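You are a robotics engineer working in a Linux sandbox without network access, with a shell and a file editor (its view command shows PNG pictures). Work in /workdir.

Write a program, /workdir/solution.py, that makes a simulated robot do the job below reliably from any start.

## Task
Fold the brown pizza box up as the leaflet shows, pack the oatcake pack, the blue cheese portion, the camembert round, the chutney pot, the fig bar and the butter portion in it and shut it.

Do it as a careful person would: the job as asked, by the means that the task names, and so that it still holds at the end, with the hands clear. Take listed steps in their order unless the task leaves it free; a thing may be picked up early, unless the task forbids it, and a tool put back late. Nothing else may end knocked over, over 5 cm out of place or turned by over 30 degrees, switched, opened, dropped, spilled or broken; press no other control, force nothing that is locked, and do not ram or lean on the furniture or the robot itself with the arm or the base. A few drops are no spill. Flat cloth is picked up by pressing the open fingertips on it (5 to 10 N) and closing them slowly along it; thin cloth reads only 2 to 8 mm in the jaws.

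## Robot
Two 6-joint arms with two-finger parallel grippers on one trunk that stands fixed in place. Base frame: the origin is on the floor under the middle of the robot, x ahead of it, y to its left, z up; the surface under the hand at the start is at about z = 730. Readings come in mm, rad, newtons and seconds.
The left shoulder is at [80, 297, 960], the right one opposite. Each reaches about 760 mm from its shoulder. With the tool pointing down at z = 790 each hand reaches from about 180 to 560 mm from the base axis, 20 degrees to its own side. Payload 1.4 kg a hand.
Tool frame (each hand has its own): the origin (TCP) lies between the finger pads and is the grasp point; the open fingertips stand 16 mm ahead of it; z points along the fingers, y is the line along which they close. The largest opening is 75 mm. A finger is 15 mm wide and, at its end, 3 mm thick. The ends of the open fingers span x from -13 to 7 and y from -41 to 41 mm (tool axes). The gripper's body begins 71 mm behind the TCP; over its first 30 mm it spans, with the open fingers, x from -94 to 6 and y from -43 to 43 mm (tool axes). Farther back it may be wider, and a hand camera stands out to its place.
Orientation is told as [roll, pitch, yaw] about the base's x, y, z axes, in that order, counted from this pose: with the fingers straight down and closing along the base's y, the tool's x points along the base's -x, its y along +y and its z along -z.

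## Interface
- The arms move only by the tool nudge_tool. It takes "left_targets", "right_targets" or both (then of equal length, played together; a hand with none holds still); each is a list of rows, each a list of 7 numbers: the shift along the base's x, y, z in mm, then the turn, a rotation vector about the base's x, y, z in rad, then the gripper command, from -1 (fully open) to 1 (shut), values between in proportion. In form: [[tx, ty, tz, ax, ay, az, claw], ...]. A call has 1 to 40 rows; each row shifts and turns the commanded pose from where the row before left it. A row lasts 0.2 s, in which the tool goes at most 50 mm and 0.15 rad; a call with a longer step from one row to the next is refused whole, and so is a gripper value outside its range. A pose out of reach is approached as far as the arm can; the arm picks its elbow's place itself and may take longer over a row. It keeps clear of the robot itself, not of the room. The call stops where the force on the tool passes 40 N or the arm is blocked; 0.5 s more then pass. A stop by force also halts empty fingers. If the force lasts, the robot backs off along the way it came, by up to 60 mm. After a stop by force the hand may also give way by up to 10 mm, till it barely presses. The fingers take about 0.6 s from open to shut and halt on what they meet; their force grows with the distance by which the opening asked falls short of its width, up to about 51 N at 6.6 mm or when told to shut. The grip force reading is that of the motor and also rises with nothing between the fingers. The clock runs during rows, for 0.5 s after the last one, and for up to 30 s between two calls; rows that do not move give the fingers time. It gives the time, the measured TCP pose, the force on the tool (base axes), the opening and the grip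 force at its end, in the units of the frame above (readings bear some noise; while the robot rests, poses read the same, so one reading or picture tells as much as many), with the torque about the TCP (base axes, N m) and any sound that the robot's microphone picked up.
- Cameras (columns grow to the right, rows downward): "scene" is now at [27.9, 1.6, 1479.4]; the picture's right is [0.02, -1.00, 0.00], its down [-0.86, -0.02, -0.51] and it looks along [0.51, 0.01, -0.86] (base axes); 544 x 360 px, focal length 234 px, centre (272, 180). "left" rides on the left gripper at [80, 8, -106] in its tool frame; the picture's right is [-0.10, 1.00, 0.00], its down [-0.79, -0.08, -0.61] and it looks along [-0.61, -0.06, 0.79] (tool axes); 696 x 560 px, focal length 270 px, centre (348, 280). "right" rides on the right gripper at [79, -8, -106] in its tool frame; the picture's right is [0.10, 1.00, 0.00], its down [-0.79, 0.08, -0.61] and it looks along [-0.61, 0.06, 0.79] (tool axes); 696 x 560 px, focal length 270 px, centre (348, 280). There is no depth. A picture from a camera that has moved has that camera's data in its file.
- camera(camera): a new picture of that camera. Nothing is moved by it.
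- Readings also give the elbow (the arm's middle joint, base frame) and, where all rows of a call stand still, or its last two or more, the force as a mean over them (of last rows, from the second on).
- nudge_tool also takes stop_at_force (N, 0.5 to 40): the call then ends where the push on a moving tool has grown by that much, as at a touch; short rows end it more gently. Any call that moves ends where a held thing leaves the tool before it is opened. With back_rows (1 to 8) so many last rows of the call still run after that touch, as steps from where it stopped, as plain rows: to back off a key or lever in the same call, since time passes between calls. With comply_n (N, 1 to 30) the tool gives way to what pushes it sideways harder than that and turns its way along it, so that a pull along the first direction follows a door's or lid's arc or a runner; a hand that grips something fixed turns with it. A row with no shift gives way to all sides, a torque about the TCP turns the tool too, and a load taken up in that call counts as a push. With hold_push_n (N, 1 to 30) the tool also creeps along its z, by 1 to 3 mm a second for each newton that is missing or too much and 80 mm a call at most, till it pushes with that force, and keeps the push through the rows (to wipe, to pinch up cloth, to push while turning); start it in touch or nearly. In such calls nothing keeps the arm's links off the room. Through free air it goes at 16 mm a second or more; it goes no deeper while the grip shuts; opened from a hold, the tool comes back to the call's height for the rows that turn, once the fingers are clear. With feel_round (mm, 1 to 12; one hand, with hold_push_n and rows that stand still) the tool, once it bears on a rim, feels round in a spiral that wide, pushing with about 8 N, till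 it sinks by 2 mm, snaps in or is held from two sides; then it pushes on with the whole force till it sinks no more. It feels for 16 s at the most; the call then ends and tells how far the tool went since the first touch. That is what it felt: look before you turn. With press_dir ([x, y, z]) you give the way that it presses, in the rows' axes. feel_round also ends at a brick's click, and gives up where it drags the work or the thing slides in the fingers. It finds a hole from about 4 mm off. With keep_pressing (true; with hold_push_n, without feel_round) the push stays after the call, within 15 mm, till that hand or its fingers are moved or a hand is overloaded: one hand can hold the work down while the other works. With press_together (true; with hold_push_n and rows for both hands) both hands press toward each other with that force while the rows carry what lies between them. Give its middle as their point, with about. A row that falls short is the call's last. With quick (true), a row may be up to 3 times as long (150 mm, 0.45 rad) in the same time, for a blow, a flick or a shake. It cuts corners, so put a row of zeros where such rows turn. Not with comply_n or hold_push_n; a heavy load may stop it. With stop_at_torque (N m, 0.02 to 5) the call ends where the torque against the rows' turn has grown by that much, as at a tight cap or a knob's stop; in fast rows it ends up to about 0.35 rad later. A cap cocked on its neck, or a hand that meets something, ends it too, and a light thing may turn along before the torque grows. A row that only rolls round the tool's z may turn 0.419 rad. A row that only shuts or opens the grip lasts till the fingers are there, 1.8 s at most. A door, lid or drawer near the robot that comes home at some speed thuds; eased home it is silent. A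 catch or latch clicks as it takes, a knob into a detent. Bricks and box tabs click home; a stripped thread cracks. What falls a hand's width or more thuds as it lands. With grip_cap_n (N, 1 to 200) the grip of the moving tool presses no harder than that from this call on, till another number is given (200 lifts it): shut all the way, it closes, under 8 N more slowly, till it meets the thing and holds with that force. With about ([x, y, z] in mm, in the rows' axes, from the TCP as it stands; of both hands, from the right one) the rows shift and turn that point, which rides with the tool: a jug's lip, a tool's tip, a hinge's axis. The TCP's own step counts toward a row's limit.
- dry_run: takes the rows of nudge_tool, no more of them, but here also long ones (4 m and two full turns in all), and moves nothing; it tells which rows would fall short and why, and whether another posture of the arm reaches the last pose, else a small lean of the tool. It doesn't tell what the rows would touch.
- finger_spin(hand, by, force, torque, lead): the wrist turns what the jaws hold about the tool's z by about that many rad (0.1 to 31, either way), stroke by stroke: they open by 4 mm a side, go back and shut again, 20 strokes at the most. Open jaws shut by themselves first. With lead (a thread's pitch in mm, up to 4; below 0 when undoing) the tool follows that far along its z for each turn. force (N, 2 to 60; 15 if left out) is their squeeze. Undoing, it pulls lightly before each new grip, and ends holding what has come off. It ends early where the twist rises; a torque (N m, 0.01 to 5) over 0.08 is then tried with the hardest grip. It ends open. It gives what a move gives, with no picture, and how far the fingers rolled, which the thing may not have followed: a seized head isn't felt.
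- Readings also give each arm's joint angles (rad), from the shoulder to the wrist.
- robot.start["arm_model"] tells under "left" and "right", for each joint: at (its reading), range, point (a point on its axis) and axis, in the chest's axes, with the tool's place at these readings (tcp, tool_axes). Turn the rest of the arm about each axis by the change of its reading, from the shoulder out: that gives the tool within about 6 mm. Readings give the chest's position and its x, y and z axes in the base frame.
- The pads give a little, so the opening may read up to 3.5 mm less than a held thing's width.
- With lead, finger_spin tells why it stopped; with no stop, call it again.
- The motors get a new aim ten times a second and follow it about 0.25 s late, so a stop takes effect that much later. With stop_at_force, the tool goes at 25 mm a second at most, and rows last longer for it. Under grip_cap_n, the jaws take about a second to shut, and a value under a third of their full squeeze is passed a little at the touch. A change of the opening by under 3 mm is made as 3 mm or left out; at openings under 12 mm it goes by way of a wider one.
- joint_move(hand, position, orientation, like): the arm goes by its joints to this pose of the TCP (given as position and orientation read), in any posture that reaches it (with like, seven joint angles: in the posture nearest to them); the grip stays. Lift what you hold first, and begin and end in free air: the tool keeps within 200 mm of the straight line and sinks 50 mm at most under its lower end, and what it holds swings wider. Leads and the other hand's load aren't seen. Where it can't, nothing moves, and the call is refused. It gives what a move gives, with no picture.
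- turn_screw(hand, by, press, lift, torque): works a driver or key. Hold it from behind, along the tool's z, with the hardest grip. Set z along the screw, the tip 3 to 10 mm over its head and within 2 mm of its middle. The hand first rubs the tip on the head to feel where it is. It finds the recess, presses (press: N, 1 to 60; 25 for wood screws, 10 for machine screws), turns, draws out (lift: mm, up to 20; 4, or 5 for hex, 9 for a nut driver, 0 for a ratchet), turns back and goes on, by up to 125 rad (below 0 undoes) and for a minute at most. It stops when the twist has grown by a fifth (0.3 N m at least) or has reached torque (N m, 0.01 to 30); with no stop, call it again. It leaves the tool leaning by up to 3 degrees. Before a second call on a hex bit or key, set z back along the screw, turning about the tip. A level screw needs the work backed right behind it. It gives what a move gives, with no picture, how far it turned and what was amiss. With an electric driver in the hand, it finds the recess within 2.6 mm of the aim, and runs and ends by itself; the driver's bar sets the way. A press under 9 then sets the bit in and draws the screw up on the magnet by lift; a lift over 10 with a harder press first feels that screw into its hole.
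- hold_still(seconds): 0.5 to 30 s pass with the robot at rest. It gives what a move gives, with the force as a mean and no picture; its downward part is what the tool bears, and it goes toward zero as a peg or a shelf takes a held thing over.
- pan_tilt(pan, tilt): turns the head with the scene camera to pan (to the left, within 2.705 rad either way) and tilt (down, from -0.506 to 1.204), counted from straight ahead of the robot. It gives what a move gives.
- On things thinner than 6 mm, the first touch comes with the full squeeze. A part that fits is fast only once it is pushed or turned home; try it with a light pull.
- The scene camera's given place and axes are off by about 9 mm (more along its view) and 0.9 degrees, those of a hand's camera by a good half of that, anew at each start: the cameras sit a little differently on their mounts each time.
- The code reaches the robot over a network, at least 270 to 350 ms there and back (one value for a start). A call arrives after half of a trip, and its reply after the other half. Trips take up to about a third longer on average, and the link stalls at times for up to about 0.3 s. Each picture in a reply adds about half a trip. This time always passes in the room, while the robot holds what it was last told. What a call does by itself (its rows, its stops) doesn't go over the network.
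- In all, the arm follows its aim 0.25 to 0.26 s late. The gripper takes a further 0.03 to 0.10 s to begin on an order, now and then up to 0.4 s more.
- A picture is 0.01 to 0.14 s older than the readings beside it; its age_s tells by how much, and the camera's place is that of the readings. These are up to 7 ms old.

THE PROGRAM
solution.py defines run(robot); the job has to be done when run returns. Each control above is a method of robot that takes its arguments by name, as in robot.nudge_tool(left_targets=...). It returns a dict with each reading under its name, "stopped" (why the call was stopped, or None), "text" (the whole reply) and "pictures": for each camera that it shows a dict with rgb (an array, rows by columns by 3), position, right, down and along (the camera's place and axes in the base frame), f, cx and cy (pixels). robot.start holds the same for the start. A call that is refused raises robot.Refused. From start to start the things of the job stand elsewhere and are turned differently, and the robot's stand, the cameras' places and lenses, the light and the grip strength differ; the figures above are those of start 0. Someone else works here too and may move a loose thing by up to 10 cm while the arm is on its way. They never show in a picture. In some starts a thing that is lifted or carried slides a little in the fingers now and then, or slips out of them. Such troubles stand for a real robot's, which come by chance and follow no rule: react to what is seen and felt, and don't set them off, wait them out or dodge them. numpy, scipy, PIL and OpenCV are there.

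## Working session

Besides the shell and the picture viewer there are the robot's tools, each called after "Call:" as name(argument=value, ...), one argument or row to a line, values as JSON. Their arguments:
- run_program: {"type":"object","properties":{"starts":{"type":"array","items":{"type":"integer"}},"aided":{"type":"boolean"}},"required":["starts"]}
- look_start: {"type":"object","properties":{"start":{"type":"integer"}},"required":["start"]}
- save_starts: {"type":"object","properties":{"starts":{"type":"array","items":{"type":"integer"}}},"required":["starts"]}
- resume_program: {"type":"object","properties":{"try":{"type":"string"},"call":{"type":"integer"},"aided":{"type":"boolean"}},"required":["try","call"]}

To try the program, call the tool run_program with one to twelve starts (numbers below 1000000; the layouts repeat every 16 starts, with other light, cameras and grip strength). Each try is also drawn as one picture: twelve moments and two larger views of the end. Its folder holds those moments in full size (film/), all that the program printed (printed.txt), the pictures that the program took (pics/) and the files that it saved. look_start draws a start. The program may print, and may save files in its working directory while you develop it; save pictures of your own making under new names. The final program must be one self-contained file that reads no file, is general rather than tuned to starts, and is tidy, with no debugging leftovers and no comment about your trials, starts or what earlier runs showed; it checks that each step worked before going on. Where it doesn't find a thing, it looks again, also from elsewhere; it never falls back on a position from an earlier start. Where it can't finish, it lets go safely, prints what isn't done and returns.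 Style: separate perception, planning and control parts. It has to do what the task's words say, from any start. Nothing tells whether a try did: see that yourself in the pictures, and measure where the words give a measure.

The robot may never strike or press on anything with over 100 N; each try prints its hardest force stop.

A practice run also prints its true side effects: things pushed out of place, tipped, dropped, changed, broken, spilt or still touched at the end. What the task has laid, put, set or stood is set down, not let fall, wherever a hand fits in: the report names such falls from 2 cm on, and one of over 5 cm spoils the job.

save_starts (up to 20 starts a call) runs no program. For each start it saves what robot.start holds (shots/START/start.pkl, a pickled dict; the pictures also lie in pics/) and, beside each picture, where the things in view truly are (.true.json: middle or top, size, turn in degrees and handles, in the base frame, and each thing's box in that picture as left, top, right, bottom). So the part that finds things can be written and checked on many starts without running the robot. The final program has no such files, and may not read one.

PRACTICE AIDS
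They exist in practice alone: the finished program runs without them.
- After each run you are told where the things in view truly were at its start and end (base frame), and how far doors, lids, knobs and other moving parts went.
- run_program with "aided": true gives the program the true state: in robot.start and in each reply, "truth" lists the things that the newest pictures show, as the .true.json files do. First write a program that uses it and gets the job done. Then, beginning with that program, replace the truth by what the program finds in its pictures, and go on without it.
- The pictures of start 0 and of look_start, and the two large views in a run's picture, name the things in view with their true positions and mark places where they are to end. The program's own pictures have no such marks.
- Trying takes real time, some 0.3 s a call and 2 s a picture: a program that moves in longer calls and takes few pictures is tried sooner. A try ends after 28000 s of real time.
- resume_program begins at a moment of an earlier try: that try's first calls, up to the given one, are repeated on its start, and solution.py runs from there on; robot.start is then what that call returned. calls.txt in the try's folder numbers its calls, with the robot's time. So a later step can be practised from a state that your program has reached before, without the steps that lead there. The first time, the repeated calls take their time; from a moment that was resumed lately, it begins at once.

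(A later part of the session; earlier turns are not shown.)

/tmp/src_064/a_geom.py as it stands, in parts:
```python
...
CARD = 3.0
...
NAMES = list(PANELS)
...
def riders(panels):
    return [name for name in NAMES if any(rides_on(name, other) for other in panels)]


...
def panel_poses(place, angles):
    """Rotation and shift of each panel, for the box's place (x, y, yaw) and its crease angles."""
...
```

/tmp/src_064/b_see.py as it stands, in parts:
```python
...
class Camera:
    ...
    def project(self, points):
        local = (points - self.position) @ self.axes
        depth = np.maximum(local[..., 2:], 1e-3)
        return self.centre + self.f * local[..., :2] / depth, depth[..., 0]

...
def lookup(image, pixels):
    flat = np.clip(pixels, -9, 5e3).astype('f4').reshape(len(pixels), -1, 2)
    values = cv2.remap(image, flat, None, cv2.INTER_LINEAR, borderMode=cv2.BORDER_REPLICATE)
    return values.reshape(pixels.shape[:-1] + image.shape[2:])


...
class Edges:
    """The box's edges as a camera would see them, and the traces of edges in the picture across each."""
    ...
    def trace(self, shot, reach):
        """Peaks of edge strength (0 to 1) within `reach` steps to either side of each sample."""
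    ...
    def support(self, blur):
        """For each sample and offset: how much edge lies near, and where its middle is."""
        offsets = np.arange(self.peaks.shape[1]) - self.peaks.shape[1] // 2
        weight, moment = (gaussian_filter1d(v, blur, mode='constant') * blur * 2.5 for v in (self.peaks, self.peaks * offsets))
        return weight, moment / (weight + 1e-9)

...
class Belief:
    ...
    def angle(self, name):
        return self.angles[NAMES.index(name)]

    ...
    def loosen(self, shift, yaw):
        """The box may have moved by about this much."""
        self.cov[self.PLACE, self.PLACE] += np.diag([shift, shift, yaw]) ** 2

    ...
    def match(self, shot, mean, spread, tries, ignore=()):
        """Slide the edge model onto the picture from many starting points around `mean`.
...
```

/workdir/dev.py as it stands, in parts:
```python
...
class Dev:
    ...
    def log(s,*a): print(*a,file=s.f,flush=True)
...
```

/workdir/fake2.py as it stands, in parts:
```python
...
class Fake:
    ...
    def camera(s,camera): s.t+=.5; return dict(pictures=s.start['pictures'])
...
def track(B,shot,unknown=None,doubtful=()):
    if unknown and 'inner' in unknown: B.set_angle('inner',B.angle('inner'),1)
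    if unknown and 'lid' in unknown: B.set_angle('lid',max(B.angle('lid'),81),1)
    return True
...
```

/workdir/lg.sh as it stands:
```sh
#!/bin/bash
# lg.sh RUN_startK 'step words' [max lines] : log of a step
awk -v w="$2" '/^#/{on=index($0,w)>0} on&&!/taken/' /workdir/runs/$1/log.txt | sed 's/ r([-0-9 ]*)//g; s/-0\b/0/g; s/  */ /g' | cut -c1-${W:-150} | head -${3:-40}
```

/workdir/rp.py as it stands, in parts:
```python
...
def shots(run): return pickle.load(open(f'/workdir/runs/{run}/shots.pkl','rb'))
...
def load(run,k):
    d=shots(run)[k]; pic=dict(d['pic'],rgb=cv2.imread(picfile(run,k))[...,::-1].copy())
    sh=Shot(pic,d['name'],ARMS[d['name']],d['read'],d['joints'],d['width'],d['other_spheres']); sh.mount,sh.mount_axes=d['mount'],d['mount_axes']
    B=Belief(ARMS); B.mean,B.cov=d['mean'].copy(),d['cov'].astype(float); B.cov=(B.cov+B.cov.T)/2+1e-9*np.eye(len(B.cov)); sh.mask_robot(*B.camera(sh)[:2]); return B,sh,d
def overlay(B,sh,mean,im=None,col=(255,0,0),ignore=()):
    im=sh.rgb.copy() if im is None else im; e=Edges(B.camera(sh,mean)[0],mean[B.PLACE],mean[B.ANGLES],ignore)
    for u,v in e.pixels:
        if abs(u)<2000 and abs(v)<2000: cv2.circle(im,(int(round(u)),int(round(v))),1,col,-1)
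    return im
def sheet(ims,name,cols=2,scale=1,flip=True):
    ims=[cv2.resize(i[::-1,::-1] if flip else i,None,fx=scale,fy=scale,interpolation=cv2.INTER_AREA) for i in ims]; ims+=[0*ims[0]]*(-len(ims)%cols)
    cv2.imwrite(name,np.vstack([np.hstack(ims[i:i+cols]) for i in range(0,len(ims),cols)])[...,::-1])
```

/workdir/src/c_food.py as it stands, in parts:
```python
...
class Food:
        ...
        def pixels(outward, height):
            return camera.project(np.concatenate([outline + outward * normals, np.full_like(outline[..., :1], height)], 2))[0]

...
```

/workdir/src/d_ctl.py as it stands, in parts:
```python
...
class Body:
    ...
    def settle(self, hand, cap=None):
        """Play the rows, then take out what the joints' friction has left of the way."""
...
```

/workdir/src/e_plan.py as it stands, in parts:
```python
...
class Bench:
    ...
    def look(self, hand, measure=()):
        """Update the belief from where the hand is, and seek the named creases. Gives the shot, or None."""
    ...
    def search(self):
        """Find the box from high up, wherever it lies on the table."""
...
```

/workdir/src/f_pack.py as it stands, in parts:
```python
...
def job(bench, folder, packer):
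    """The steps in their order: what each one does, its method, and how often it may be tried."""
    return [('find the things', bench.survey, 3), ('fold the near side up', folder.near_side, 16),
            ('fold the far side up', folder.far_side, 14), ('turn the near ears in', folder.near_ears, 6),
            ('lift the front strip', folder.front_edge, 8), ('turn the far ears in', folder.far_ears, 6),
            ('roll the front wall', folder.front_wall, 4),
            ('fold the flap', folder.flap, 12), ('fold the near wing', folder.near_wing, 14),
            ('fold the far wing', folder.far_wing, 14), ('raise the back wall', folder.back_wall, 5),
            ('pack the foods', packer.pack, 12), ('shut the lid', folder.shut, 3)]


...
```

```bash
cd /workdir; cat > /tmp/t20.py <<'E'
import sys; sys.path.insert(0,'/workdir')
from rp import *
run='067_start151'; ims=[]
print(shots(run)[39].keys())
for k in (39,40,43,44):
    B,sh,d=load(run,k); print(d['n'],d['doubts'],d['mean'][48:51].round(),d['box'])
    ok=B.track(sh,{'near wing':d['doubts']['near wing']} if 'near wing' in d['doubts'] else None,{n:s for n,s in d['doubts'].items() if n!='near wing'})
    print(ok,B.angle('near wing'))
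    ims.append(overlay(B,sh,B.mean))
sheet(ims,'/tmp/v.png',2,1)
E
python3 /tmp/t20.py; for d in runs/06[347]_start*; do grep -h " = .*wing" $d/log.txt | sed 's/ = //; s/ over.*//; s/ wing//; s/(true /\//; s/)//; s/ \//\//' | paste -sd' ' | sed 's/near //g; s/far /f/g' | cut -c1-170; done
```

```text
dict_keys(['name', 'joints', 'mount', 'mount_axes', 'width', 'other_spheres', 'n', 'pic', 'mean', 'cov', 'doubts', 'box', 'A', 'read', 'foods', 'after', 'ok', 'score', 'found'])
242 {'near wing': (0, 40)} [ 443. -104.   -0.] [ 451. -106.    0.]
True 23.047800831496897
254 {'near wing': (0, 48)} [ 445. -107.   -1.] [ 452. -106.    0.]
True -1.481937016429815
280 {'near wing': (0, 48)} [ 434. -108.   -1.] [ 441. -107.    0.]
True 17.293385619891296
293 {'near wing': (0, 48)} [ 434. -108.   -1.] [ 447. -109.   -1.]
True 1.4453466059136897
-0/0 22/12 37/32 93/91 f0/-0 f7/5 f7/5 f10/5 f11/10 f14/12 f16/14 f16/14 f37/34 f92/89
-0/0 20/10 30/30 87/90 f0/0 f7/6 f6/6 f4/7 f13/10 f32/30 f89/87
-0/0 24/12 27/25 95/92 f0/0 f10/6 f10/6 f12/7 f13/13 f34/30 f90/88
-0/0 8/13 35/30 85/88 f-0/0 f11/11 f11/11 f19/17 f38/37 f92/89
-0/0 19/12 15/24 26/20 18/31 9/36 -2/44 -1/44 30/64 84/83 f0/1 f13/12 f14/12 f17/14 f34/34 f93/90
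0/1 22/13 30/24 85/88 f0/0 f10/11 f9/11 f32/32 f92/90
-0/1 25/14 30/23 93/91 f0/-1 f12/9 f11/9 f18/13 f38/35 f92/89
-0/0 24/12 33/26 93/92 f0/-1 f9/9 f9/9 f28/26 f92/90
-0/1 23/13 37/33 39/35 39/35 90/91 f0/-0 f1/9 f27/25 f92/90
0/0 10/0 20/10 32/26 85/85 f0/0 f17/10 f33/29 f33/29 f92/90
0/0 14/12 18/18 24/27 82/82 f0/0 f8/9 f8/9 f26/25 f91/89
-0/0 23/14 36/32 91/89 f0/0 f13/10 f12/10 f34/32 f93/90
-0/0 9/14 40/35 89/91 f0/-0 f13/10 f12/10 f18/14 f38/36 f92/88
-0/0 22/12 32/32 90/91 f0/1 f9/8 f10/8 f26/24 f91/88
-0/0 21/13 -1/28 35/42 36/42 19/66 22/69 26/69 84/84 84/84 f0/1 f0/1 f9/10 f33/30 f38/37 f91/89
-0/1 15/13 29/28 86/89 f0/0 f13/10 f33/31 f33/31 f93/90
-0/0 22/14 33/27 89/89 f0/0 f12/11 f12/11 f14/14 f37/35 f93/90
0/0 22/11 31/25 86/89 f0/0 f6/5 f7/5 f9/8 f16/13 f33/32 f92/88
-0/1 15/13 35/30 37/34 37/34 92/90 f0/-0 f3/4 f10/12 f11/14 f11/14 f37/37 f92/90
-0/0 20/13 6/29 29/46 5/66 -1/66 0/67 43/67 16/68 31/68 31/68 25/68 85/86 f-0/1 f11/11 f33/31 f93/89
0/0 23/14 39/35 89/91 f0/-0 f9/7 f9/7 f10/11 f34/31 f93/89
0/0 9/0 20/13 33/28 88/88 f0/0 f0/0 f12/10 f19/15 f38/36 f90/88
-0/0 15/13 21/24 8/37 42/43 42/43 48/47 84/85 f0/1 f10/9 f27/25 f27/25 f93/90
-0/0 22/12 14/32 14/45 47/45 47/45 89/90 f0/0 f8/9 f8/9 f26/24 f93/90
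-0/1 23/13 30/24 90/91 f0/-0 f11/9 f29/26 f92/89
0/0 20/12 24/22 92/90 f0/0 f11/12 f17/15 f18/15 f36/35 f92/90

-0/0 22/12 36/31 90/91 f0/0 f9/9 f10/9 f28/26 f91/88
-0/0 22/12 32/26 91/92 f0/0 f12/11 f12/11 f20/17 f38/38 f93/88
0/1 3/10 29/24 88/89 f0/1 f11/10 f11/10 f20/16 f39/38 f93/90
-0/0 22/13 9/28 38/45 7/63 1/63 12/67 0/67 23/68 83/84 83/84 88/88 f-0/1 f13/12 f35/32 f35/32 f95/90
-0/0 20/12 27/22 87/89 f0/0 f0/0 f12/11 f34/32 f92/88
-0/0 18/13 34/31 92/91 f0/-1 f11/8 f11/8 f17/16 f18/14 f15/19 f18/15 f19/15 f39/37 f93/90
-0/0 23/14 -2/25 27/21 28/21 17/35 2/64 -0/64 17/67 19/69 5/70 31/70 21/71 5/71
0/0 18/14 39/34 92/92 f0/1 f0/1 f10/11 f16/15 f20/18 f40/38 f90/88
```

View /tmp/v.png

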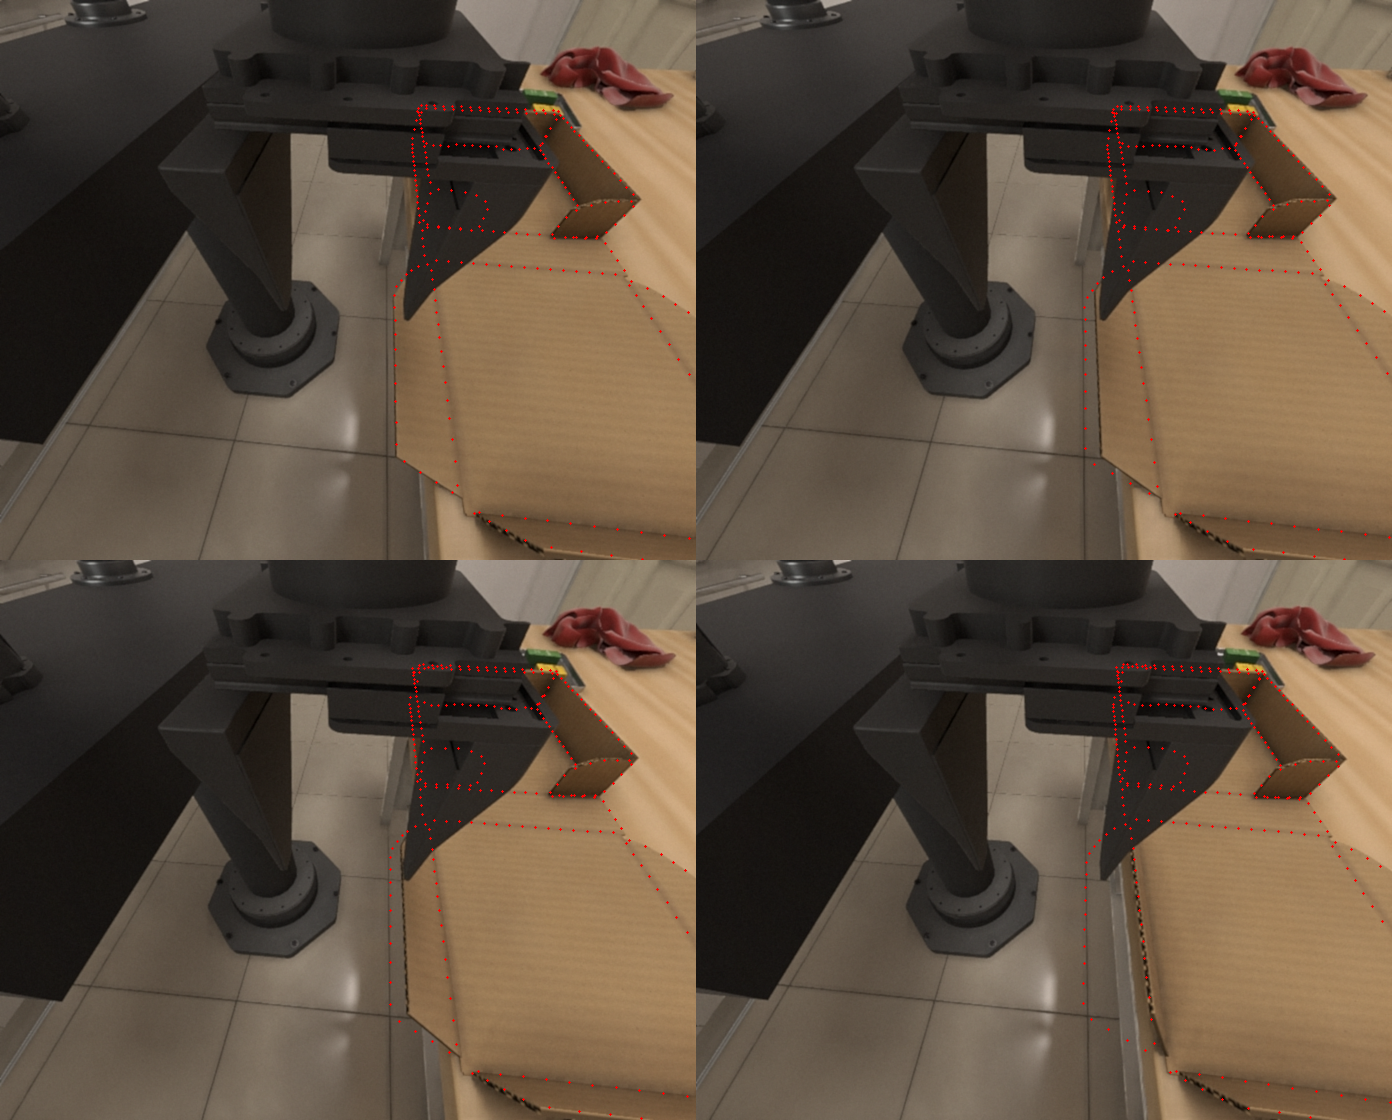

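```bash
cd /workdir; nproc; cat > /tmp/t21.py <<'E'
import sys,re; sys.path.insert(0,'/workdir')
from rp import *
from multiprocessing import Pool
def cases(run):
    out=[];k=None
    for l in open(f'/workdir/runs/{run}/log.txt'):
        m=re.search(r'look(\d+) ',l)
        if m: k=int(m[1])
        m=re.match(r' = (.*) (-?\d+) \(true (-?\d+)\)',l)
        if m and m[1] in shots(run)[k]['doubts']: out.append((run,k,m[1],int(m[2]),int(m[3])))
    return out
def prep(c):
    run,k,name,meas,true=c; B,sh,d=load(run,k); ign=riders(d['doubts'])
    fit=B.settle(sh,B.mean,ignore=ign)
    if fit[3]<0.72:
        B.loosen(20,5); w=B.settle(sh,B.mean,1.0,600,ign)
        if w[0]>fit[0]+8: fit=w
    return c,fit[1],B.cov
if __name__=='__main__':
    runs=[os.path.basename(d) for d in sorted(glob.glob('/workdir/runs/06[347]_start*')) if os.path.exists(d+'/shots.pkl')]
    C=[c for r in runs for c in cases(r)]; print(len(C))
    with Pool(4) as p: R=p.map(prep,C)
    pickle.dump([(c,m) for c,m,_ in R],open('/tmp/scan_cases.pkl','wb'))
    for n in sorted({c[2] for c in C}):
        e=np.array([c[3]-c[4] for c in C if c[2]==n]); print(n,len(e),'>7:',(abs(e)>7).sum(),'>12:',(abs(e)>12).sum(),'med',np.median(abs(e)))
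E
OMP_NUM_THREADS=1 OPENBLAS_NUM_THREADS=1 timeout 500 python3 /tmp/t21.py; sed -n 165,197p src/a_geom.py
```

```text
2
732
far side 140 >7: 0 >12: 0 med 1.0
far wing 128 >7: 1 >12: 0 med 2.0
flap 103 >7: 3 >12: 2 med 2.0
inner 82 >7: 1 >12: 0 med 2.0
near side 134 >7: 3 >12: 0 med 1.0
near wing 145 >7: 61 >12: 36 med 6.0

def blank_panels():
    panels = {
        'base': (None, mirrored([(94, -99.2), (94, 99)])),
        'front': ('base', mirrored([(95.3, 99), (95.3, 148)])),
        'rim': ('front', mirrored([(91.5, 148), (91.5, 154.8)])),
        'inner': ('rim', mirrored([(91.3, 154.8), (88.5, 201.5), (69, 201.5), (69, 204.3), (35, 204.3), (35, 201.5)])),
        'back': ('base', mirrored([(94.5, -99.2), (94.5, -148.2)])),
        'lid': ('back', mirrored([(89.6, -148.2), (89.6, -336.5)])),
        'flap': ('lid', mirrored([(85, -336.5), (72.5, -378)]))}
    halves = {
        'side': ('base', [(94, -95.9), (143.2, -95.9), (143.2, 95.4), (94, 95.4)]),
        'front ear': ('side', [(97.5, 95.4), (97.5, 155.3), (131.5, 155.3), (141.5, 134.5), (141.5, 95.4)]),
        'back ear': ('side', [(97.5, -95.9), (97.5, -153.5), (131, -153.5), (141.5, -133), (141.5, -95.9)]),
        'wing': ('lid', [(89.6, -154.5), (99, -157), (110.5, -167), (122, -182), (131, -199), (131, -315), (89.6, -330)])}
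    for where, sign in (('near ', -1), ('far ', 1)):
        for name, (parent, outline) in halves.items():
            panels[where + name] = (where + parent if parent == 'side' else parent, [(sign * x, y) for x, y in outline])
    return panels


class Panel:
    def __init__(self, name, parent, outline):
        self.name, self.parent = name, parent
        self.outline = np.c_[outline, np.full(len(outline), CARD / 2)]
        self.hinge = (self.outline[0] + self.outline[-1]) / 2
        self.out = cross(unit(self.outline[0] - self.outline[-1]), UP)
        self.out *= np.sign(self.out @ (self.outline.mean(0) - self.hinge))
        self.axis = cross(self.out, UP)
        self.length = ((self.outline - self.hinge) @ self.out).max()


PANELS = {name: Panel(name, *data) for name, data in blank_panels().items()}
```

```bash
cd /workdir; cat > /tmp/t22.py <<'E'
import sys,re; sys.path.insert(0,'/workdir')
from rp import *
from multiprocessing import Pool
def feats(cm):
    c,mean=cm; run,k,name,meas,true=c; B,sh,d=load(run,k); lo,hi=d['doubts'][name]
    if hi==48: hi=75
    angles=np.linspace(lo,hi,47); camera=B.camera(sh,mean)[0]; out=[]
    tint=np.log((sh.smooth[...,0]+4)/(sh.smooth[...,2]+4))
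    turns,shifts=panel_poses(mean[B.PLACE],mean[B.ANGLES])
    pts=np.array([(x,y,CARD) for x in range(-70,71,20) for y in range(-310,90,20)])@turns[0].T+shifts[0]
    px,dep=camera.project(pts); ok=(lookup(sh.clear,px)>0.5)&(dep>25)
    ref=np.median(lookup(tint,px)[ok])
    for a in angles:
        tr=mean[B.ANGLES].copy(); tr[NAMES.index(name)]=a; e=Edges(camera,mean[B.PLACE],tr,only=name)
        if not len(e.points): out.append(None); continue
        w=e.trace(sh,8).support(3.0)[0][:,8]
        ins=lookup(tint,e.pixels[:,None]-e.normal[:,None]*np.array([3,5])[:,None]).mean(1)-ref
        outs=lookup(tint,e.pixels[:,None]+e.normal[:,None]*np.array([4,6])[:,None]).mean(1)-ref
        out.append((e.telling,w,e.clear[:,8],ins,outs))
    return c,angles,out,ref
if __name__=='__main__':
    R=pickle.load(open('/tmp/scan_cases.pkl','rb'))
    with Pool(2) as p: F=p.map(feats,R,chunksize=20)
    pickle.dump(F,open('/tmp/scan_feats.pkl','wb'))
E
OMP_NUM_THREADS=1 OPENBLAS_NUM_THREADS=1 timeout 560 python3 /tmp/t22.py; cat > /tmp/t23.py <<'E'
import pickle,numpy as np
F=pickle.load(open('/tmp/scan_feats.pkl','rb'))
ev=lambda w,c: np.log(0.35+2.6*np.minimum(w,1))*c
def test(f,label):
    res={}
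    for c,angles,out,ref in F:
        s=[0 if o is None else f(*o,ref) for o in out]; res.setdefault(c[2],[]).append(angles[np.argmax(s)]-c[4])
    print(label,' | '.join('%s %d/%d m%.0f'%(n,(abs(np.array(e))>7).sum(),(abs(np.array(e))>12).sum(),np.median(np.abs(e))) for n,e in sorted(res.items())))
if __name__=='__main__':
    for n in sorted({c[0][2] for c in F}):
        v=[]
        for c,angles,out,ref in F:
            o=out[np.argmin(abs(angles-c[4]))]
            if c[2]==n and o is not None and (o[0]*o[2]).sum()>2: v.append((np.median(o[3][o[0]*o[2]>0.1]),np.median(o[4][o[0]*o[2]>0.1]),ref))
        print(n,*[np.percentile(np.array(v)[:,i],[2,20,50,80,98]).round(2) for i in range(3)])
    test(lambda t,w,c,i,o,r:t@ev(w,c),'plain')
    for s in (0.08,0.12,0.2):
        test(lambda t,w,c,i,o,r:t@ev(w*np.exp(-(np.minimum(i,0)/s)**2),c),'in %.2f'%s)
        test(lambda t,w,c,i,o,r:t@ev(w*np.exp(-(i/s)**2),c),'in2 %.2f'%s)
E
python3 /tmp/t23.py
```

```text
far side [-0.05 -0.04 -0.03  0.01  0.13] [-0.11 -0.08 -0.05 -0.01  0.04] [0.41 0.48 0.54 0.58 0.63]
far wing [-0.08 -0.02 -0.01  0.01  0.11] [-0.12 -0.09 -0.07 -0.03  0.02] [0.3  0.47 0.55 0.6  0.65]
flap [-0.06 -0.02 -0.    0.25  0.37] [-0.14 -0.09  0.    0.04  0.11] [0.27 0.44 0.52 0.57 0.65]
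inner [-0.07 -0.01 -0.    0.01  0.04] [-0.16 -0.11 -0.06  0.03  0.17] [0.32 0.46 0.53 0.57 0.66]
near side [-0.05 -0.01  0.    0.08  0.11] [-0.32 -0.23 -0.08 -0.02  0.06] [0.29 0.45 0.52 0.57 0.65]
near wing [-0.21 -0.02  0.03  0.1   0.15] [-0.35 -0.26 -0.16 -0.02  0.11] [0.33 0.45 0.52 0.57 0.64]
plain far side 1/0 m2 | far wing 2/0 m2 | flap 2/0 m2 | inner 2/1 m2 | near side 2/1 m2 | near wing 57/34 m5
in 0.08 far side 2/0 m2 | far wing 4/0 m2 | flap 2/0 m2 | inner 3/2 m2 | near side 0/0 m2 | near wing 35/14 m4
in2 0.08 far side 3/0 m2 | far wing 4/0 m2 | flap 35/32 m2 | inner 2/1 m2 | near side 1/1 m2 | near wing 37/16 m4
in 0.12 far side 2/0 m2 | far wing 3/0 m2 | flap 2/0 m2 | inner 2/1 m2 | near side 0/0 m2 | near wing 33/14 m4
in2 0.12 far side 2/0 m1 | far wing 3/0 m1 | flap 33/28 m2 | inner 2/1 m2 | near side 0/0 m2 | near wing 35/16 m4
in 0.20 far side 1/0 m2 | far wing 2/0 m2 | flap 1/0 m2 | inner 2/1 m2 | near side 1/0 m2 | near wing 33/14 m4
in2 0.20 far side 1/0 m2 | far wing 2/0 m2 | flap 14/11 m2 | inner 2/1 m2 | near side 1/0 m2 | near wing 35/16 m4
```

```bash
cd /workdir; cat src/f_pack.py; grep -h '^#' runs/067_start148/log.txt | awk '{$NF="";print}' | sed 's/# //; s/fold the //; s/ n=[0-9]*//' | cut -c1-40 | paste -sd'|' | cut -c1-1500
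```

```text
def finger_outline(width):
    """Points on the outside of the fingers, the gripper's body and its camera, in the tool frame."""
    zs = np.linspace(-65, 16, 12)
    lows, thicks = (np.interp(zs, [-65, -45, -15, 0, 16], v) for v in ([-94, -55, -30, -18, -6], [30, 20, 8, 5, 3]))
    points = [(x, s * (width / 2 + y), z) for z, low, thick in zip(zs, lows, thicks) for x, y in ((low, 2), (7, thick)) for s in (-1, 1)]
    return np.array(points + [(x, y, z) for x, z in ((-94, -71), (10, -71), (106, -104)) for y in (-50, 0, 50)])


class Grasp:
    """A way to take a food: the hand, whether the jaws span its length, and how far the fingers slant."""

    def __init__(self, bench, food, hand, lengthwise, pitch):
        self.bench, self.food, self.hand, self.lengthwise, self.pitch = bench, food, hand, lengthwise, pitch
        self.span = food.length if lengthwise else food.width

    def poses(self, place):
        """Fingertip poses that hold the food at a place, each with its cost."""
        hand, centre = self.hand, np.r_[place[:2], Food.floor + self.food.height / 2]
        bearing = hand.bearing(centre)
        headings = bearing + np.array([0, -30, 30, -60, 60]) if self.food.round else place[2] + 90 * self.lengthwise + np.array([0, 180])
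        for heading in headings:
            for lean in (0, 5, 10, 15):
                R = turn(turn(UP, bearing) @ EY, -lean) @ turn(UP, heading) @ turn(EY, -self.pitch) @ DOWN_POSE
                low = 1 + 7 * abs(R[2, 0]) + self.span / 2 * abs(R[2, 1])
                tip = np.r_[place[:2], Food.floor + low] + (15 * R[2, 0] + 3) * unit(R[:, 0] * [1, 1, 0])
                if hand.reaches(tip, R) and hand.reaches(np.r_[tip[:2], TABLE + HOVER + 10], R):
                    yield lean ** 2 / 20 + abs((heading - bearing + 180) % 360 - 180) / 90, tip, R
                    break

    def best(self, place, play, neighbours=()):
        """The cheapest pose at a place, where too little room for the jaws, opened by `play`, adds to the cost."""
        frame, options = self.bench.frame, []
        boxed = abs(frame.local(np.r_[place[:2], TABLE])).max() < 95
        for cost, tip, R in self.poses(place):
            points = tip + (finger_outline(self.span + play) - tip_offset(0, 0)) @ R.T
            x, y, z = frame.local(points).T
            inside = np.minimum(92.5 - abs(x), np.minimum(89 - y, y + 94))
            walls = inside[(z < 54) & (inside > -25)] if boxed else -inside[z < 54] - 10
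            lid = ((z + 1.4 * (y + 99)) / 1.7)[y < -99]
            room = min(99, *walls, *lid, *(food.distance(points[z < 22]) for food in neighbours))
            options.append((cost + max(5 - room, 0) ** 2 / 12, tip, R))
        return min(options, key=lambda p: p[0], default=(np.inf,))

    def pick(self):
        return self.best(self.food.place, 19, [food for food in self.bench.foods if food is not self.food and food.place is not None])

    def put(self, slot):
        frame = self.bench.frame
        return self.best(np.r_[frame.at(*slot, 0)[:2], frame.place[2] + 90], 9)


class Packer:
    """Moves the foods from the tray into the box."""

    SLOTS = [(51, -39), (0, -39), (51, 33), (-51, -39), (0, 33), (-51, 33)]

    def __init__(self, bench):
        self.bench, self.body = bench, bench.body
        self.packed, self.tried = [], []

    def grasps(self, food):
        for hand in self.body.hands:
            for lengthwise in (True,) if food.round else (True, False):
                for pitch in (5, 15, 25, 33, 41, 50):
                    grasp = Grasp(self.bench, food, hand, lengthwise, pitch)
                    cost = grasp.pick()[0] + abs(pitch - 15) / 15 + (not lengthwise) + 2 * (hand is self.bench.right)
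                    cost += self.tried.count((food, hand, lengthwise, pitch))
                    if cost < np.inf:
                        yield cost, grasp

    def plan(self, loose):
        """Share the free slots out among the loose foods; gives (grasp, slot) pairs, the farthest slot first."""
        if not loose:
            return []
        frame = self.bench.frame
        taken = np.array([frame.local(np.r_[food.place[:2], TABLE])[:2] for food in self.packed] + [(999, 999)])
        free = sorted(self.SLOTS, key=lambda slot: -norm((taken - slot) / (51, 72), axis=1).min())[:len(loose)]
        table = []
        for food in loose:
            grasps = sorted(self.grasps(food), key=lambda g: g[0])
            table.append([])
            for slot in free:
                best = (1e3, None)
                for cost, grasp in grasps:
                    if cost < best[0]:
                        best = min(best, (cost + grasp.put(slot)[0], grasp), key=lambda g: g[0])
                table[-1].append(best)
        pairs = zip(*linear_sum_assignment([[cost for cost, _ in row] for row in table]))
        return sorted([(table[i][k][1], free[k]) for i, k in pairs if table[i][k][1]], key=lambda p: self.SLOTS.index(p[1]))

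    def sight(self, hand, food):
        """Measure a food's place anew from where the hand is; a faint fit counts only where the food was expected."""
        place, quality = food.seek(*self.bench.food_shot(hand), spots_around(food.place, 16, 4))
        if quality < 0.28 or quality < 0.44 and norm(place[:2] - food.place[:2]) > 6:
            raise Interrupted('food not where expected')
        food.place = place

    def take(self, grasp):
        bench, hand, food = self.bench, grasp.hand, grasp.food
        self.tried.append((food, hand, grasp.lengthwise, grasp.pitch))
        bench.park(self.body.other(hand))
        for _ in range(3):
            before, pose = food.place.copy(), grasp.pick()[1:]
            if not pose:
                raise Interrupted('out of reach')
            bench.travel(hand, np.r_[pose[0][:2], TABLE + HOVER], pose[1], 75)
            self.sight(hand, food)
            if norm(food.place[:2] - before[:2]) < 12:
                break
        pose = grasp.pick()[1:]
        if not pose:
            raise Interrupted('out of reach')
        tip, R = pose
        hand.go(tip + 28 * UP, R, min(grasp.span + 19, 75), speed=90)
        hand.rest(1)
        self.body.settle(hand, cap=200)
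        hand.go(tip, speed=40)
        hand.go(force=-1.5 * UP)
        hand.rest(1)
        hand.go(width=grasp.span, squeeze=SHUT)
        hand.rest(9)
        self.body.play(cap=5)
        if not hand.holds(grasp.span - 6, grasp.span + 6):
            raise Interrupted('missed the food')
        hand.aim.width = hand.width

    def set_down(self, hand, tip, R):
        hand.go(tip + 30 * UP, R, speed=70)
        hand.rest(1)
        self.body.settle(hand)
        hand.go(tip, speed=35)
        hand.go(force=-2 * UP)
        hand.rest(2)
        self.body.play()
        self.bench.let_go(hand, hand.width + 10)

    def stow(self, grasp, slot):
        """Set the held food down in its slot, wherever the box is now; if that fails, set it back."""
        bench, hand, food = self.bench, grasp.hand, grasp.food
        searched = False
        for _ in range(5):
            try:
                before, pose = bench.frame, grasp.put(slot)[1:]
                if not pose:
                    break
                bench.park(self.body.other(hand))
                bench.travel(hand, np.r_[pose[0][:2], TABLE + HOVER + 8], pose[1])
                if not bench.look(hand) and not searched:
                    searched = bench.search()
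                elif norm(bench.frame.at(*slot, 0) - before.at(*slot, 0)) < 12:
                    self.set_down(hand, *(grasp.put(slot)[1:] or pose))
                    food.place = np.r_[bench.frame.at(*slot, 0)[:2], bench.frame.place[2] + 90]
                    return self.packed.append(food)
            except Interrupted:
                hand.cancel()
                if not hand.holds(grasp.span - 6, grasp.span + 4):
                    raise
        _, tip, R = grasp.pick()
        bench.travel(hand, np.r_[tip[:2], TABLE + HOVER], R)
        self.set_down(hand, tip, R)
        raise Interrupted('no room for the food')

    def take_stock(self):
        """See from above which foods lie in the box; one that wasn't put there has to show clearly."""
        bench, found = self.bench, []
        bench.park(bench.right)
        for view, (spot, heading) in enumerate((((-20, 40, 130), -45), ((10, 60, 110), -90), ((-20, 0, 110), -10))):
            if not view or any(food not in found for food in self.packed):
                shot = bench.inspect(bench.left, spot, heading)
                spots = np.array([bench.frame.at(*spot, 0)[:2] for spot in spots_around((0, 0), 76, 4)])
                for food in bench.foods:
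                    place, quality = food.seek(shot, bench.belief.camera(shot)[0], spots)
                    if food not in found and quality > (0.47 if food in self.packed else 0.58):
                        food.place = place
                        found.append(food)
        return found

    def pack(self):
        """Stow the loose foods. One that has fallen into the box is first taken again and set down properly."""
        boxed = self.take_stock()
        fallen = [food for food in boxed if food not in self.packed and sum(food in tried for tried in self.tried) < 5]
        self.packed = [food for food in boxed if food not in fallen]
        if len(self.packed) == len(self.bench.foods):
            return True
        for grasp, slot in self.plan(fallen or self.bench.scout([food for food in self.bench.foods if food not in boxed])):
            self.take(grasp)
            self.stow(grasp, slot)


def job(bench, folder, packer):
    """The steps in their order: what each one does, its method, and how often it may be tried."""
    return [('find the things', bench.survey, 3), ('fold the near side up', folder.near_side, 16),
            ('fold the far side up', folder.far_side, 14), ('turn the near ears in', folder.near_ears, 6),
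            ('lift the front strip', folder.front_edge, 8), ('turn the far ears in', folder.far_ears, 6),
            ('roll the front wall', folder.front_wall, 4),
            ('fold the flap', folder.flap, 12), ('fold the near wing', folder.near_wing, 14),
            ('fold the far wing', folder.far_wing, 14), ('raise the back wall', folder.back_wall, 5),
            ('pack the foods', packer.pack, 12), ('shut the lid', folder.shut, 3)]


def work(bench, steps):
    for index, (_, step, tries) in enumerate(steps):
        if not bench.persist(step, tries):
            print('Not done:', '; '.join(name for name, *_ in steps[index:]))
            break
    else:
        print('The box is folded, packed and shut.')
    bench.persist(bench.stand_clear, 3)


def run(robot):
    bench = Bench(robot)
    work(bench, job(bench, Folder(bench), Packer(bench)))
find the things t=0 |near side up t=35 |near side up t=51 |near side up t=71 |near side up t=91 |near side up t=110 |near side up t=122 |near side up t=143 |near side up t=176 |far side up t=180 |far side up t=203 |far side up t=221 |far side up t=234 |far side up t=258 |far side up t=288 |turn the near ears in t=292 |turn the near ears in t=367 |lift the front strip t=381 |lift the front strip t=403 |lift the front strip t=425 |turn the far ears in t=428 |turn the far ears in t=508 |roll the front wall t=522 |flap t=602 |flap t=625 |flap t=647 |flap t=678 |near wing t=681 |near wing t=704 |near wing t=727 |near wing t=747 |near wing t=770 |near wing t=790 |near wing t=812 |near wing t=834 |near wing t=855 |near wing t=889 |near wing t=902 |near wing t=937 |far wing t=941 |far wing t=961 |far wing t=984 |far wing t=999 |far wing t=1035 |raise the back wall t=1038 |raise the back wall t=1087 |pack the foods t=1092 |pack the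 foods t=1138 |pack the foods t=1187 |pack the foods t=1374 |shut the lid t=1378 |END t=1493 base=0 front=90 rim=81 inner=
```

```bash
cd /workdir; W=190 ./lg.sh 067_start146 "pack" 200 | grep -n -i "butter" | head; W=175 ./lg.sh 067_start146 "pack" 200 | grep -v "look\|^ [0-9]* [0-9]*s |" | tail -32
```

```text
12: butter 0.00 at() err()
20: butter 0.70 at(610 351 8) err(59 -2 -87)
50: butter 0.00 at() err()
58: butter 0.73 at(544 358 95) err(-7 5 0)
63: > take butter left L1 p50
66: butter 0.82 at(545 355 95) err(-6 2 0)
70: > stow butter left L1 p50 (51 -39)
125: butter 0.47 at(505 -134 0) err(-7 4 -87)
188: butter 0.40 at(507 -124 2) err(-5 14 -85)
197: butter 0.25 at(512 -119 172) err(0 19 85)
 434 1107s L(3 34 32) e(0 1 -5) f(0 0 0) w54 g6 | [457 -96 0]
 435 1110s L(2 34 7) e(-1 1 0) f(1 -1 -5) w54 g6 | [457 -96 0]
 436 1112s L(8 30 75) e(4 -3 -1) f(-1 1 1) w64 g0 | [457 -96 0]
 > take fig bar left L1 p15
 437 1116s L(77 435 67) e(1 0 -5) f(1 0 -2) w75 g0 | [457 -96 0]
 fig bar 0.83 at(528 339 95) err(-5 1 0)
 440 1119s L(75 431 34) e(1 -2 0) f(1 0 -3) w75 g0 | [457 -96 0]
 441 1123s L(77 432 8) e(3 -1 2) f(0 0 1) w55 g6 | [457 -96 0]
 > stow fig bar left L1 p15 (-51 33)
 442 1128s L(-54 31 77) e(-4 -2 -3) f(1 0 -1) w55 g6 | [457 -96 0]
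 443 1129s L(-54 31 76) e(-4 -2 -4) f(1 0 -1) w55 g6 | [457 -96 0]
 445 1131s L(-53 29 37) e(-3 -4 1) f(1 0 -3) w55 g6 | [457 -96 0]
 446 1133s L(-49 34 33) e(1 1 -3) f(0 0 -1) w55 g6 | [457 -96 0]
 447 1135s L(-49 34 7) e(1 1 1) f(0 0 -5) w55 g6 | [457 -96 0]
 448 1137s L(-44 30 73) e(6 -3 -3) f(0 0 0) w65 g0 | [457 -96 0]
# pack the foods n=448 t=1137 cpu=55
 > take_stock
 449 1140s L(-19 38 126) e(1 -2 -4) f(1 -1 -1) w60 g0 | [457 -96 0]
 oatcake 0.80 at(452 -61 90) err(-3 0 0)
 blue ch 0.85 at(404 -133 90) err(-2 1 0)
 camembe 0.71 at(505 -62 0) err(-2 2 0)
 chutney 0.73 at(456 -129 0) err(-2 1 0)
 fig bar 0.75 at(404 -60 91) err(-2 1 1)
 butter 0.40 at(507 -124 2) err(-5 14 -85)
 452 1146s L(8 61 111) e(-2 1 1) f(1 0 -1) w60 g0 | [457 -96 0]
 oatcake 0.84 at(454 -61 90) err(-1 0 0)
 blue ch 0.29 at(501 -62 -2) err(95 72 88)
 camembe 0.69 at(507 -62 0) err(0 2 0)
 chutney 0.73 at(457 -129 0) err(-1 1 0)
 fig bar 0.73 at(406 -60 90) err(0 1 0)
 butter 0.25 at(512 -119 172) err(0 19 85)
 455 1152s L(-21 -1 112) e(-1 -1 2) f(-1 1 2) w60 g0 | [457 -96 0]
```

```bash
cd /workdir; W=175 ./lg.sh 067_start146 "pack" 300 | sed -n '63,80p;180,240p' | grep -v "oatcake\|blue ch\|camem\|chutney\|fig bar"; cat src/c_food.py
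```

```text
 > take butter left L1 p50
 361 959s L(94 450 71) e(-2 3 -1) f(5 1 -4) w75 g0 | [453 -94 0]
 362 961s | [453 -94 0]
 butter 0.82 at(545 355 95) err(-6 2 0)
 364 963s L(93 447 35) e(-4 3 -3) f(4 0 -3) w61 g0 | [453 -94 0]
 365 964s L(97 444 38) e(-1 0 0) f(3 0 -3) w61 g0 | [453 -94 0]
 366 968s L(99 444 11) e(1 0 1) f(-1 0 2) w42 g8 | [453 -94 0]
 > stow butter left L1 p50 (51 -39)
 367 973s L(57 -45 81) e(-3 -6 1) f(1 0 -1) w42 g8 | back=25 [453 -94 0]
 368 974s L(57 -45 81) e(-3 -6 1) f(1 0 -1) w42 g8 | [453 -94 0]
 369 look60 l ok 0.79/47 (449 -88 -1) err(-4 6 -1) NS-4 | [453 -94 0]
 370 976s L(59 -39 43) e(0 0 3) f(1 -1 -2) w42 g8 | [453 -94 0]
 371 979s L(58 -45 33) e(-1 -6 23) f(2 -1 -3) w42 g8 | [453 -94 0]
 372 981s L(63 -39 68) e(3 0 -8) f(-1 1 2) w52 g0 | [457 -96 0]
 373 985s L(101 365 69) e(-1 3 -3) f(2 0 -2) w75 g0 | [457 -96 0]
 374 986s | [457 -96 0]
 449 1140s L(-19 38 126) e(1 -2 -4) f(1 -1 -1) w60 g0 | [457 -96 0]
 450 1142s | [457 -96 0]
 451 look75 l ok 0.80/108 (453 -94 0) err(-4 2 0) NS-4 | [457 -96 0]
 butter 0.40 at(507 -124 2) err(-5 14 -85)
 452 1146s L(8 61 111) e(-2 1 1) f(1 0 -1) w60 g0 | [457 -96 0]
 453 1147s | [457 -96 0]
 454 look76 l ok 0.87/63 (454 -95 0) err(-3 1 0) NS-4 | [457 -96 0]
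 butter 0.25 at(512 -119 172) err(0 19 85)
 455 1152s L(-21 -1 112) e(-1 -1 2) f(-1 1 2) w60 g0 | [457 -96 0]
 456 1154s | [457 -96 0]
 457 look77 l ok 0.81/118 (454 -95 0) err(-3 1 0) NS-4 | [457 -96 0]
 butter 0.77 at(507 -139 87) err(-5 -1 0)


def table_edge(views):
    """The x of the table's front edge, from (shot, camera) pairs: the longest straight break along y."""
    xs, ys = np.arange(190, 420, 2.0), np.arange(-620, 200, 5.0)
    grid = np.stack([*np.meshgrid(xs, ys, indexing='ij'), np.full((len(xs), len(ys)), TABLE)], -1)
    votes, counts = 0, 0
    for shot, camera in views:
        pixels, depth = camera.project(grid)
        colours = gaussian_filter1d(lookup(shot.colours, pixels), 2, axis=1)
        seen = (lookup(shot.clear, pixels) > 0.5) & (depth > 50)
        wood = np.median(colours[-25:][seen[-25:]], 0) if seen[-25:].any() else 0
        strange = np.minimum(norm(colours - wood, axis=2), 1.0)
        rise = np.roll(strange, 2, 0) - np.roll(strange, -2, 0)
        plain = 1 - uniform_filter1d(strange, 15, axis=0, origin=-7)
        seen &= np.roll(seen, 2, 0) & np.roll(seen, -2, 0)
        votes += (np.clip(rise / 0.15, 0, 1) * plain * seen).sum(1)
        counts += seen.sum(1)
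    share = (votes / (counts + 30))[2:-2]
    return xs[2:-2][share.argmax()] if share.max() > 0.2 else xs[0]


class Food:
    """A food as a prism of one colour. Its place is x, y and the heading of its long side."""

    floor = TABLE + 3.5    # in the tray as in the box

    def __init__(self, name, length, width, height, hue, hue_spread, saturation):
        self.name, self.length, self.width, self.height = name, length, width, height
        self.hue, self.hue_spread, self.saturation = hue, hue_spread, saturation
        self.round, self.place = length == width, None
        if self.round:
            angles = np.arange(24) * 15
            self.normals = np.c_[cos(angles), sin(angles)]
            self.outline = self.normals * width / 2
        else:
            sides = [(1, 0), (0, 1), (-1, 0), (0, -1)]
            self.normals = np.repeat(sides, 6, 0)
            along = np.tile(np.linspace(-0.85, 0.85, 6), 4)[:, None]
            self.outline = (self.normals + along * self.normals[:, ::-1]) * [length / 2, width / 2]

    @staticmethod
    def spread(places, vectors):
        c, s = cos(places[:, 2:]), sin(places[:, 2:])
        return np.stack([c * vectors[:, 0] - s * vectors[:, 1], s * vectors[:, 0] + c * vectors[:, 1]], -1)

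    def distance(self, points):
        """How far the nearest of these points lies outside the food, seen from above."""
        normals, outline = (self.spread(self.place[None], vectors)[0] for vectors in (self.normals, self.outline))
        return ((points[:, None, :2] - self.place[:2] - outline) * normals).sum(2).max(1).min()

    def colour_map(self, shot):
        hue, saturation, value = cv2.split(shot.hsv)
        low, high = self.saturation
        fits = np.exp(-(((hue - self.hue + 180) % 360 - 180) / self.hue_spread) ** 4)
        fits = np.maximum(fits, np.clip((0.11 - saturation) / 0.05, 0, 1))    # near white, the hue tells nothing
        fits *= np.clip((saturation - low) / 0.08 + 1, 0, 1) * np.clip((high - saturation) / 0.08 + 1, 0, 1)
        return (fits * np.clip(value / (0.15 if low else 0.25) - 0.8, 0, 1)).astype('f4')

    def fit(self, shot, camera, places, colour, gap):
        """How well the silhouette (judged `gap` mm to either side) and the colour fit at each place."""
        normals, outline = self.spread(places, self.normals), places[:, None, :2] + self.spread(places, self.outline)
        facing = ((camera.position[:2] - outline) * normals).sum(2) > 0

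        def pixels(outward, height):
            return camera.project(np.concatenate([outline + outward * normals, np.full_like(outline[..., :1], height)], 2))[0]

        total, count, top = 0, 0, self.floor + self.height
        for height, weight in ((top, 1 - 0.4 * facing), (self.floor, 0.6 * facing)):
            inner, outer, beyond = (pixels(k * gap, height) for k in (-1, 1, 3))
            a, b, c = (lookup(shot.colours, p) for p in (inner, outer, beyond))
            contrast = np.maximum(norm(a - b, axis=2) - 0.4 * norm(b - c, axis=2), 0)
            weight = weight * (lookup(shot.clear, inner) > 0.5)
            total, count = total + (contrast / (contrast + 0.08) * weight).sum(1), count + weight.sum(1)
        inside = pixels(-5, top)
        seen = lookup(shot.clear, inside) > 0.5
        coloured = (lookup(colour, inside) * seen).sum(1) / np.maximum(seen.sum(1), 1)
        return total / np.maximum(count, 22) * np.minimum(1.4 * coloured, 0.7 + 0.3 * coloured)

    def seek(self, shot, camera, spots):
        """Look for the food around the given spots; gives its best place and the quality of the fit."""
        colour = self.colour_map(shot)
        pixels = camera.project(np.c_[spots, np.full(len(spots), self.floor + self.height)])[0]
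        spots = spots[lookup(cv2.blur(colour * shot.clear, (9, 9)), pixels) > 0.3]
        if not len(spots):
            return None, 0.0
        places = np.array([(*spot, yaw) for spot in spots for yaw in ([0] if self.round else range(0, 180, 20))])
        scores = np.concatenate([self.fit(shot, camera, part, colour, 4) for part in np.array_split(places, len(places) // 20000 + 1)])
        steps, results = np.array(list(np.ndindex(5, 5, 5))) - 2.0, []
        for _ in range(5):
            place = places[scores.argmax()]
            scores = np.where((abs(places - place) < (15, 15, 30)).all(1), 0, scores)
            for size, gap in ((2, 3), (1, 2), (0.5, 1.5)):
                trials = place + steps * size * [1, 1, 0 if self.round else 2.5]
                fits = self.fit(shot, camera, trials, colour, gap)
                place = np.average(trials, 0, np.exp(60 * (fits - fits.max())))
            results.append((place, fits.max()))
        return max(results, key=lambda r: r[1])


def shows_food(shot, camera, points):
    """Whether the green, blue or purple of the foods shows at these points of the room."""
    pixels = camera.project(points)[0]
    hue, saturation, value = lookup(shot.hsv, np.rint(pixels)).T
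    seen = lookup(shot.clear, pixels) > 0.5
    return (seen & (saturation > 0.35) & (value > 0.1) & (hue > 75) & (hue < 340)).sum() > 0.01 * seen.sum()


def lower_edge(shot, camera, lines):
    """Which of these lines, listed from the top down, is the lower edge of a lit face over a dark gap, and how clearly."""
    darkest = np.percentile(lookup(shot.grey, camera.project(lines)[0]), 15, axis=1)
    drop = -gaussian_filter1d(darkest, 1.5, order=1)
    return drop.argmax(), drop.max()


def shadow_band(shot, camera, lines):
    """How many of these lines, listed from the top down, differ in brightness from the face on which the first ones lie."""
    profile = np.median(lookup(shot.grey, camera.project(lines)[0]), axis=1)
    return (abs(profile - profile[:8].max()) > 0.3).sum()


def foods():
    return [Food('oatcake pack', 54, 44, 18, 28, 12, (0.2, 1)), Food('blue cheese portion', 52, 40, 17, 218, 20, (0.15, 1)),
            Food('camembert round', 44, 44, 18, 110, 130, (0, 0.18)), Food('chutney pot', 42, 42, 18, 299, 35, (0.15, 1)),
            Food('fig bar', 55, 30, 17, 111, 30, (0.2, 1)), Food('butter portion', 42, 34, 16, 50, 10, (0.4, 1))]
```

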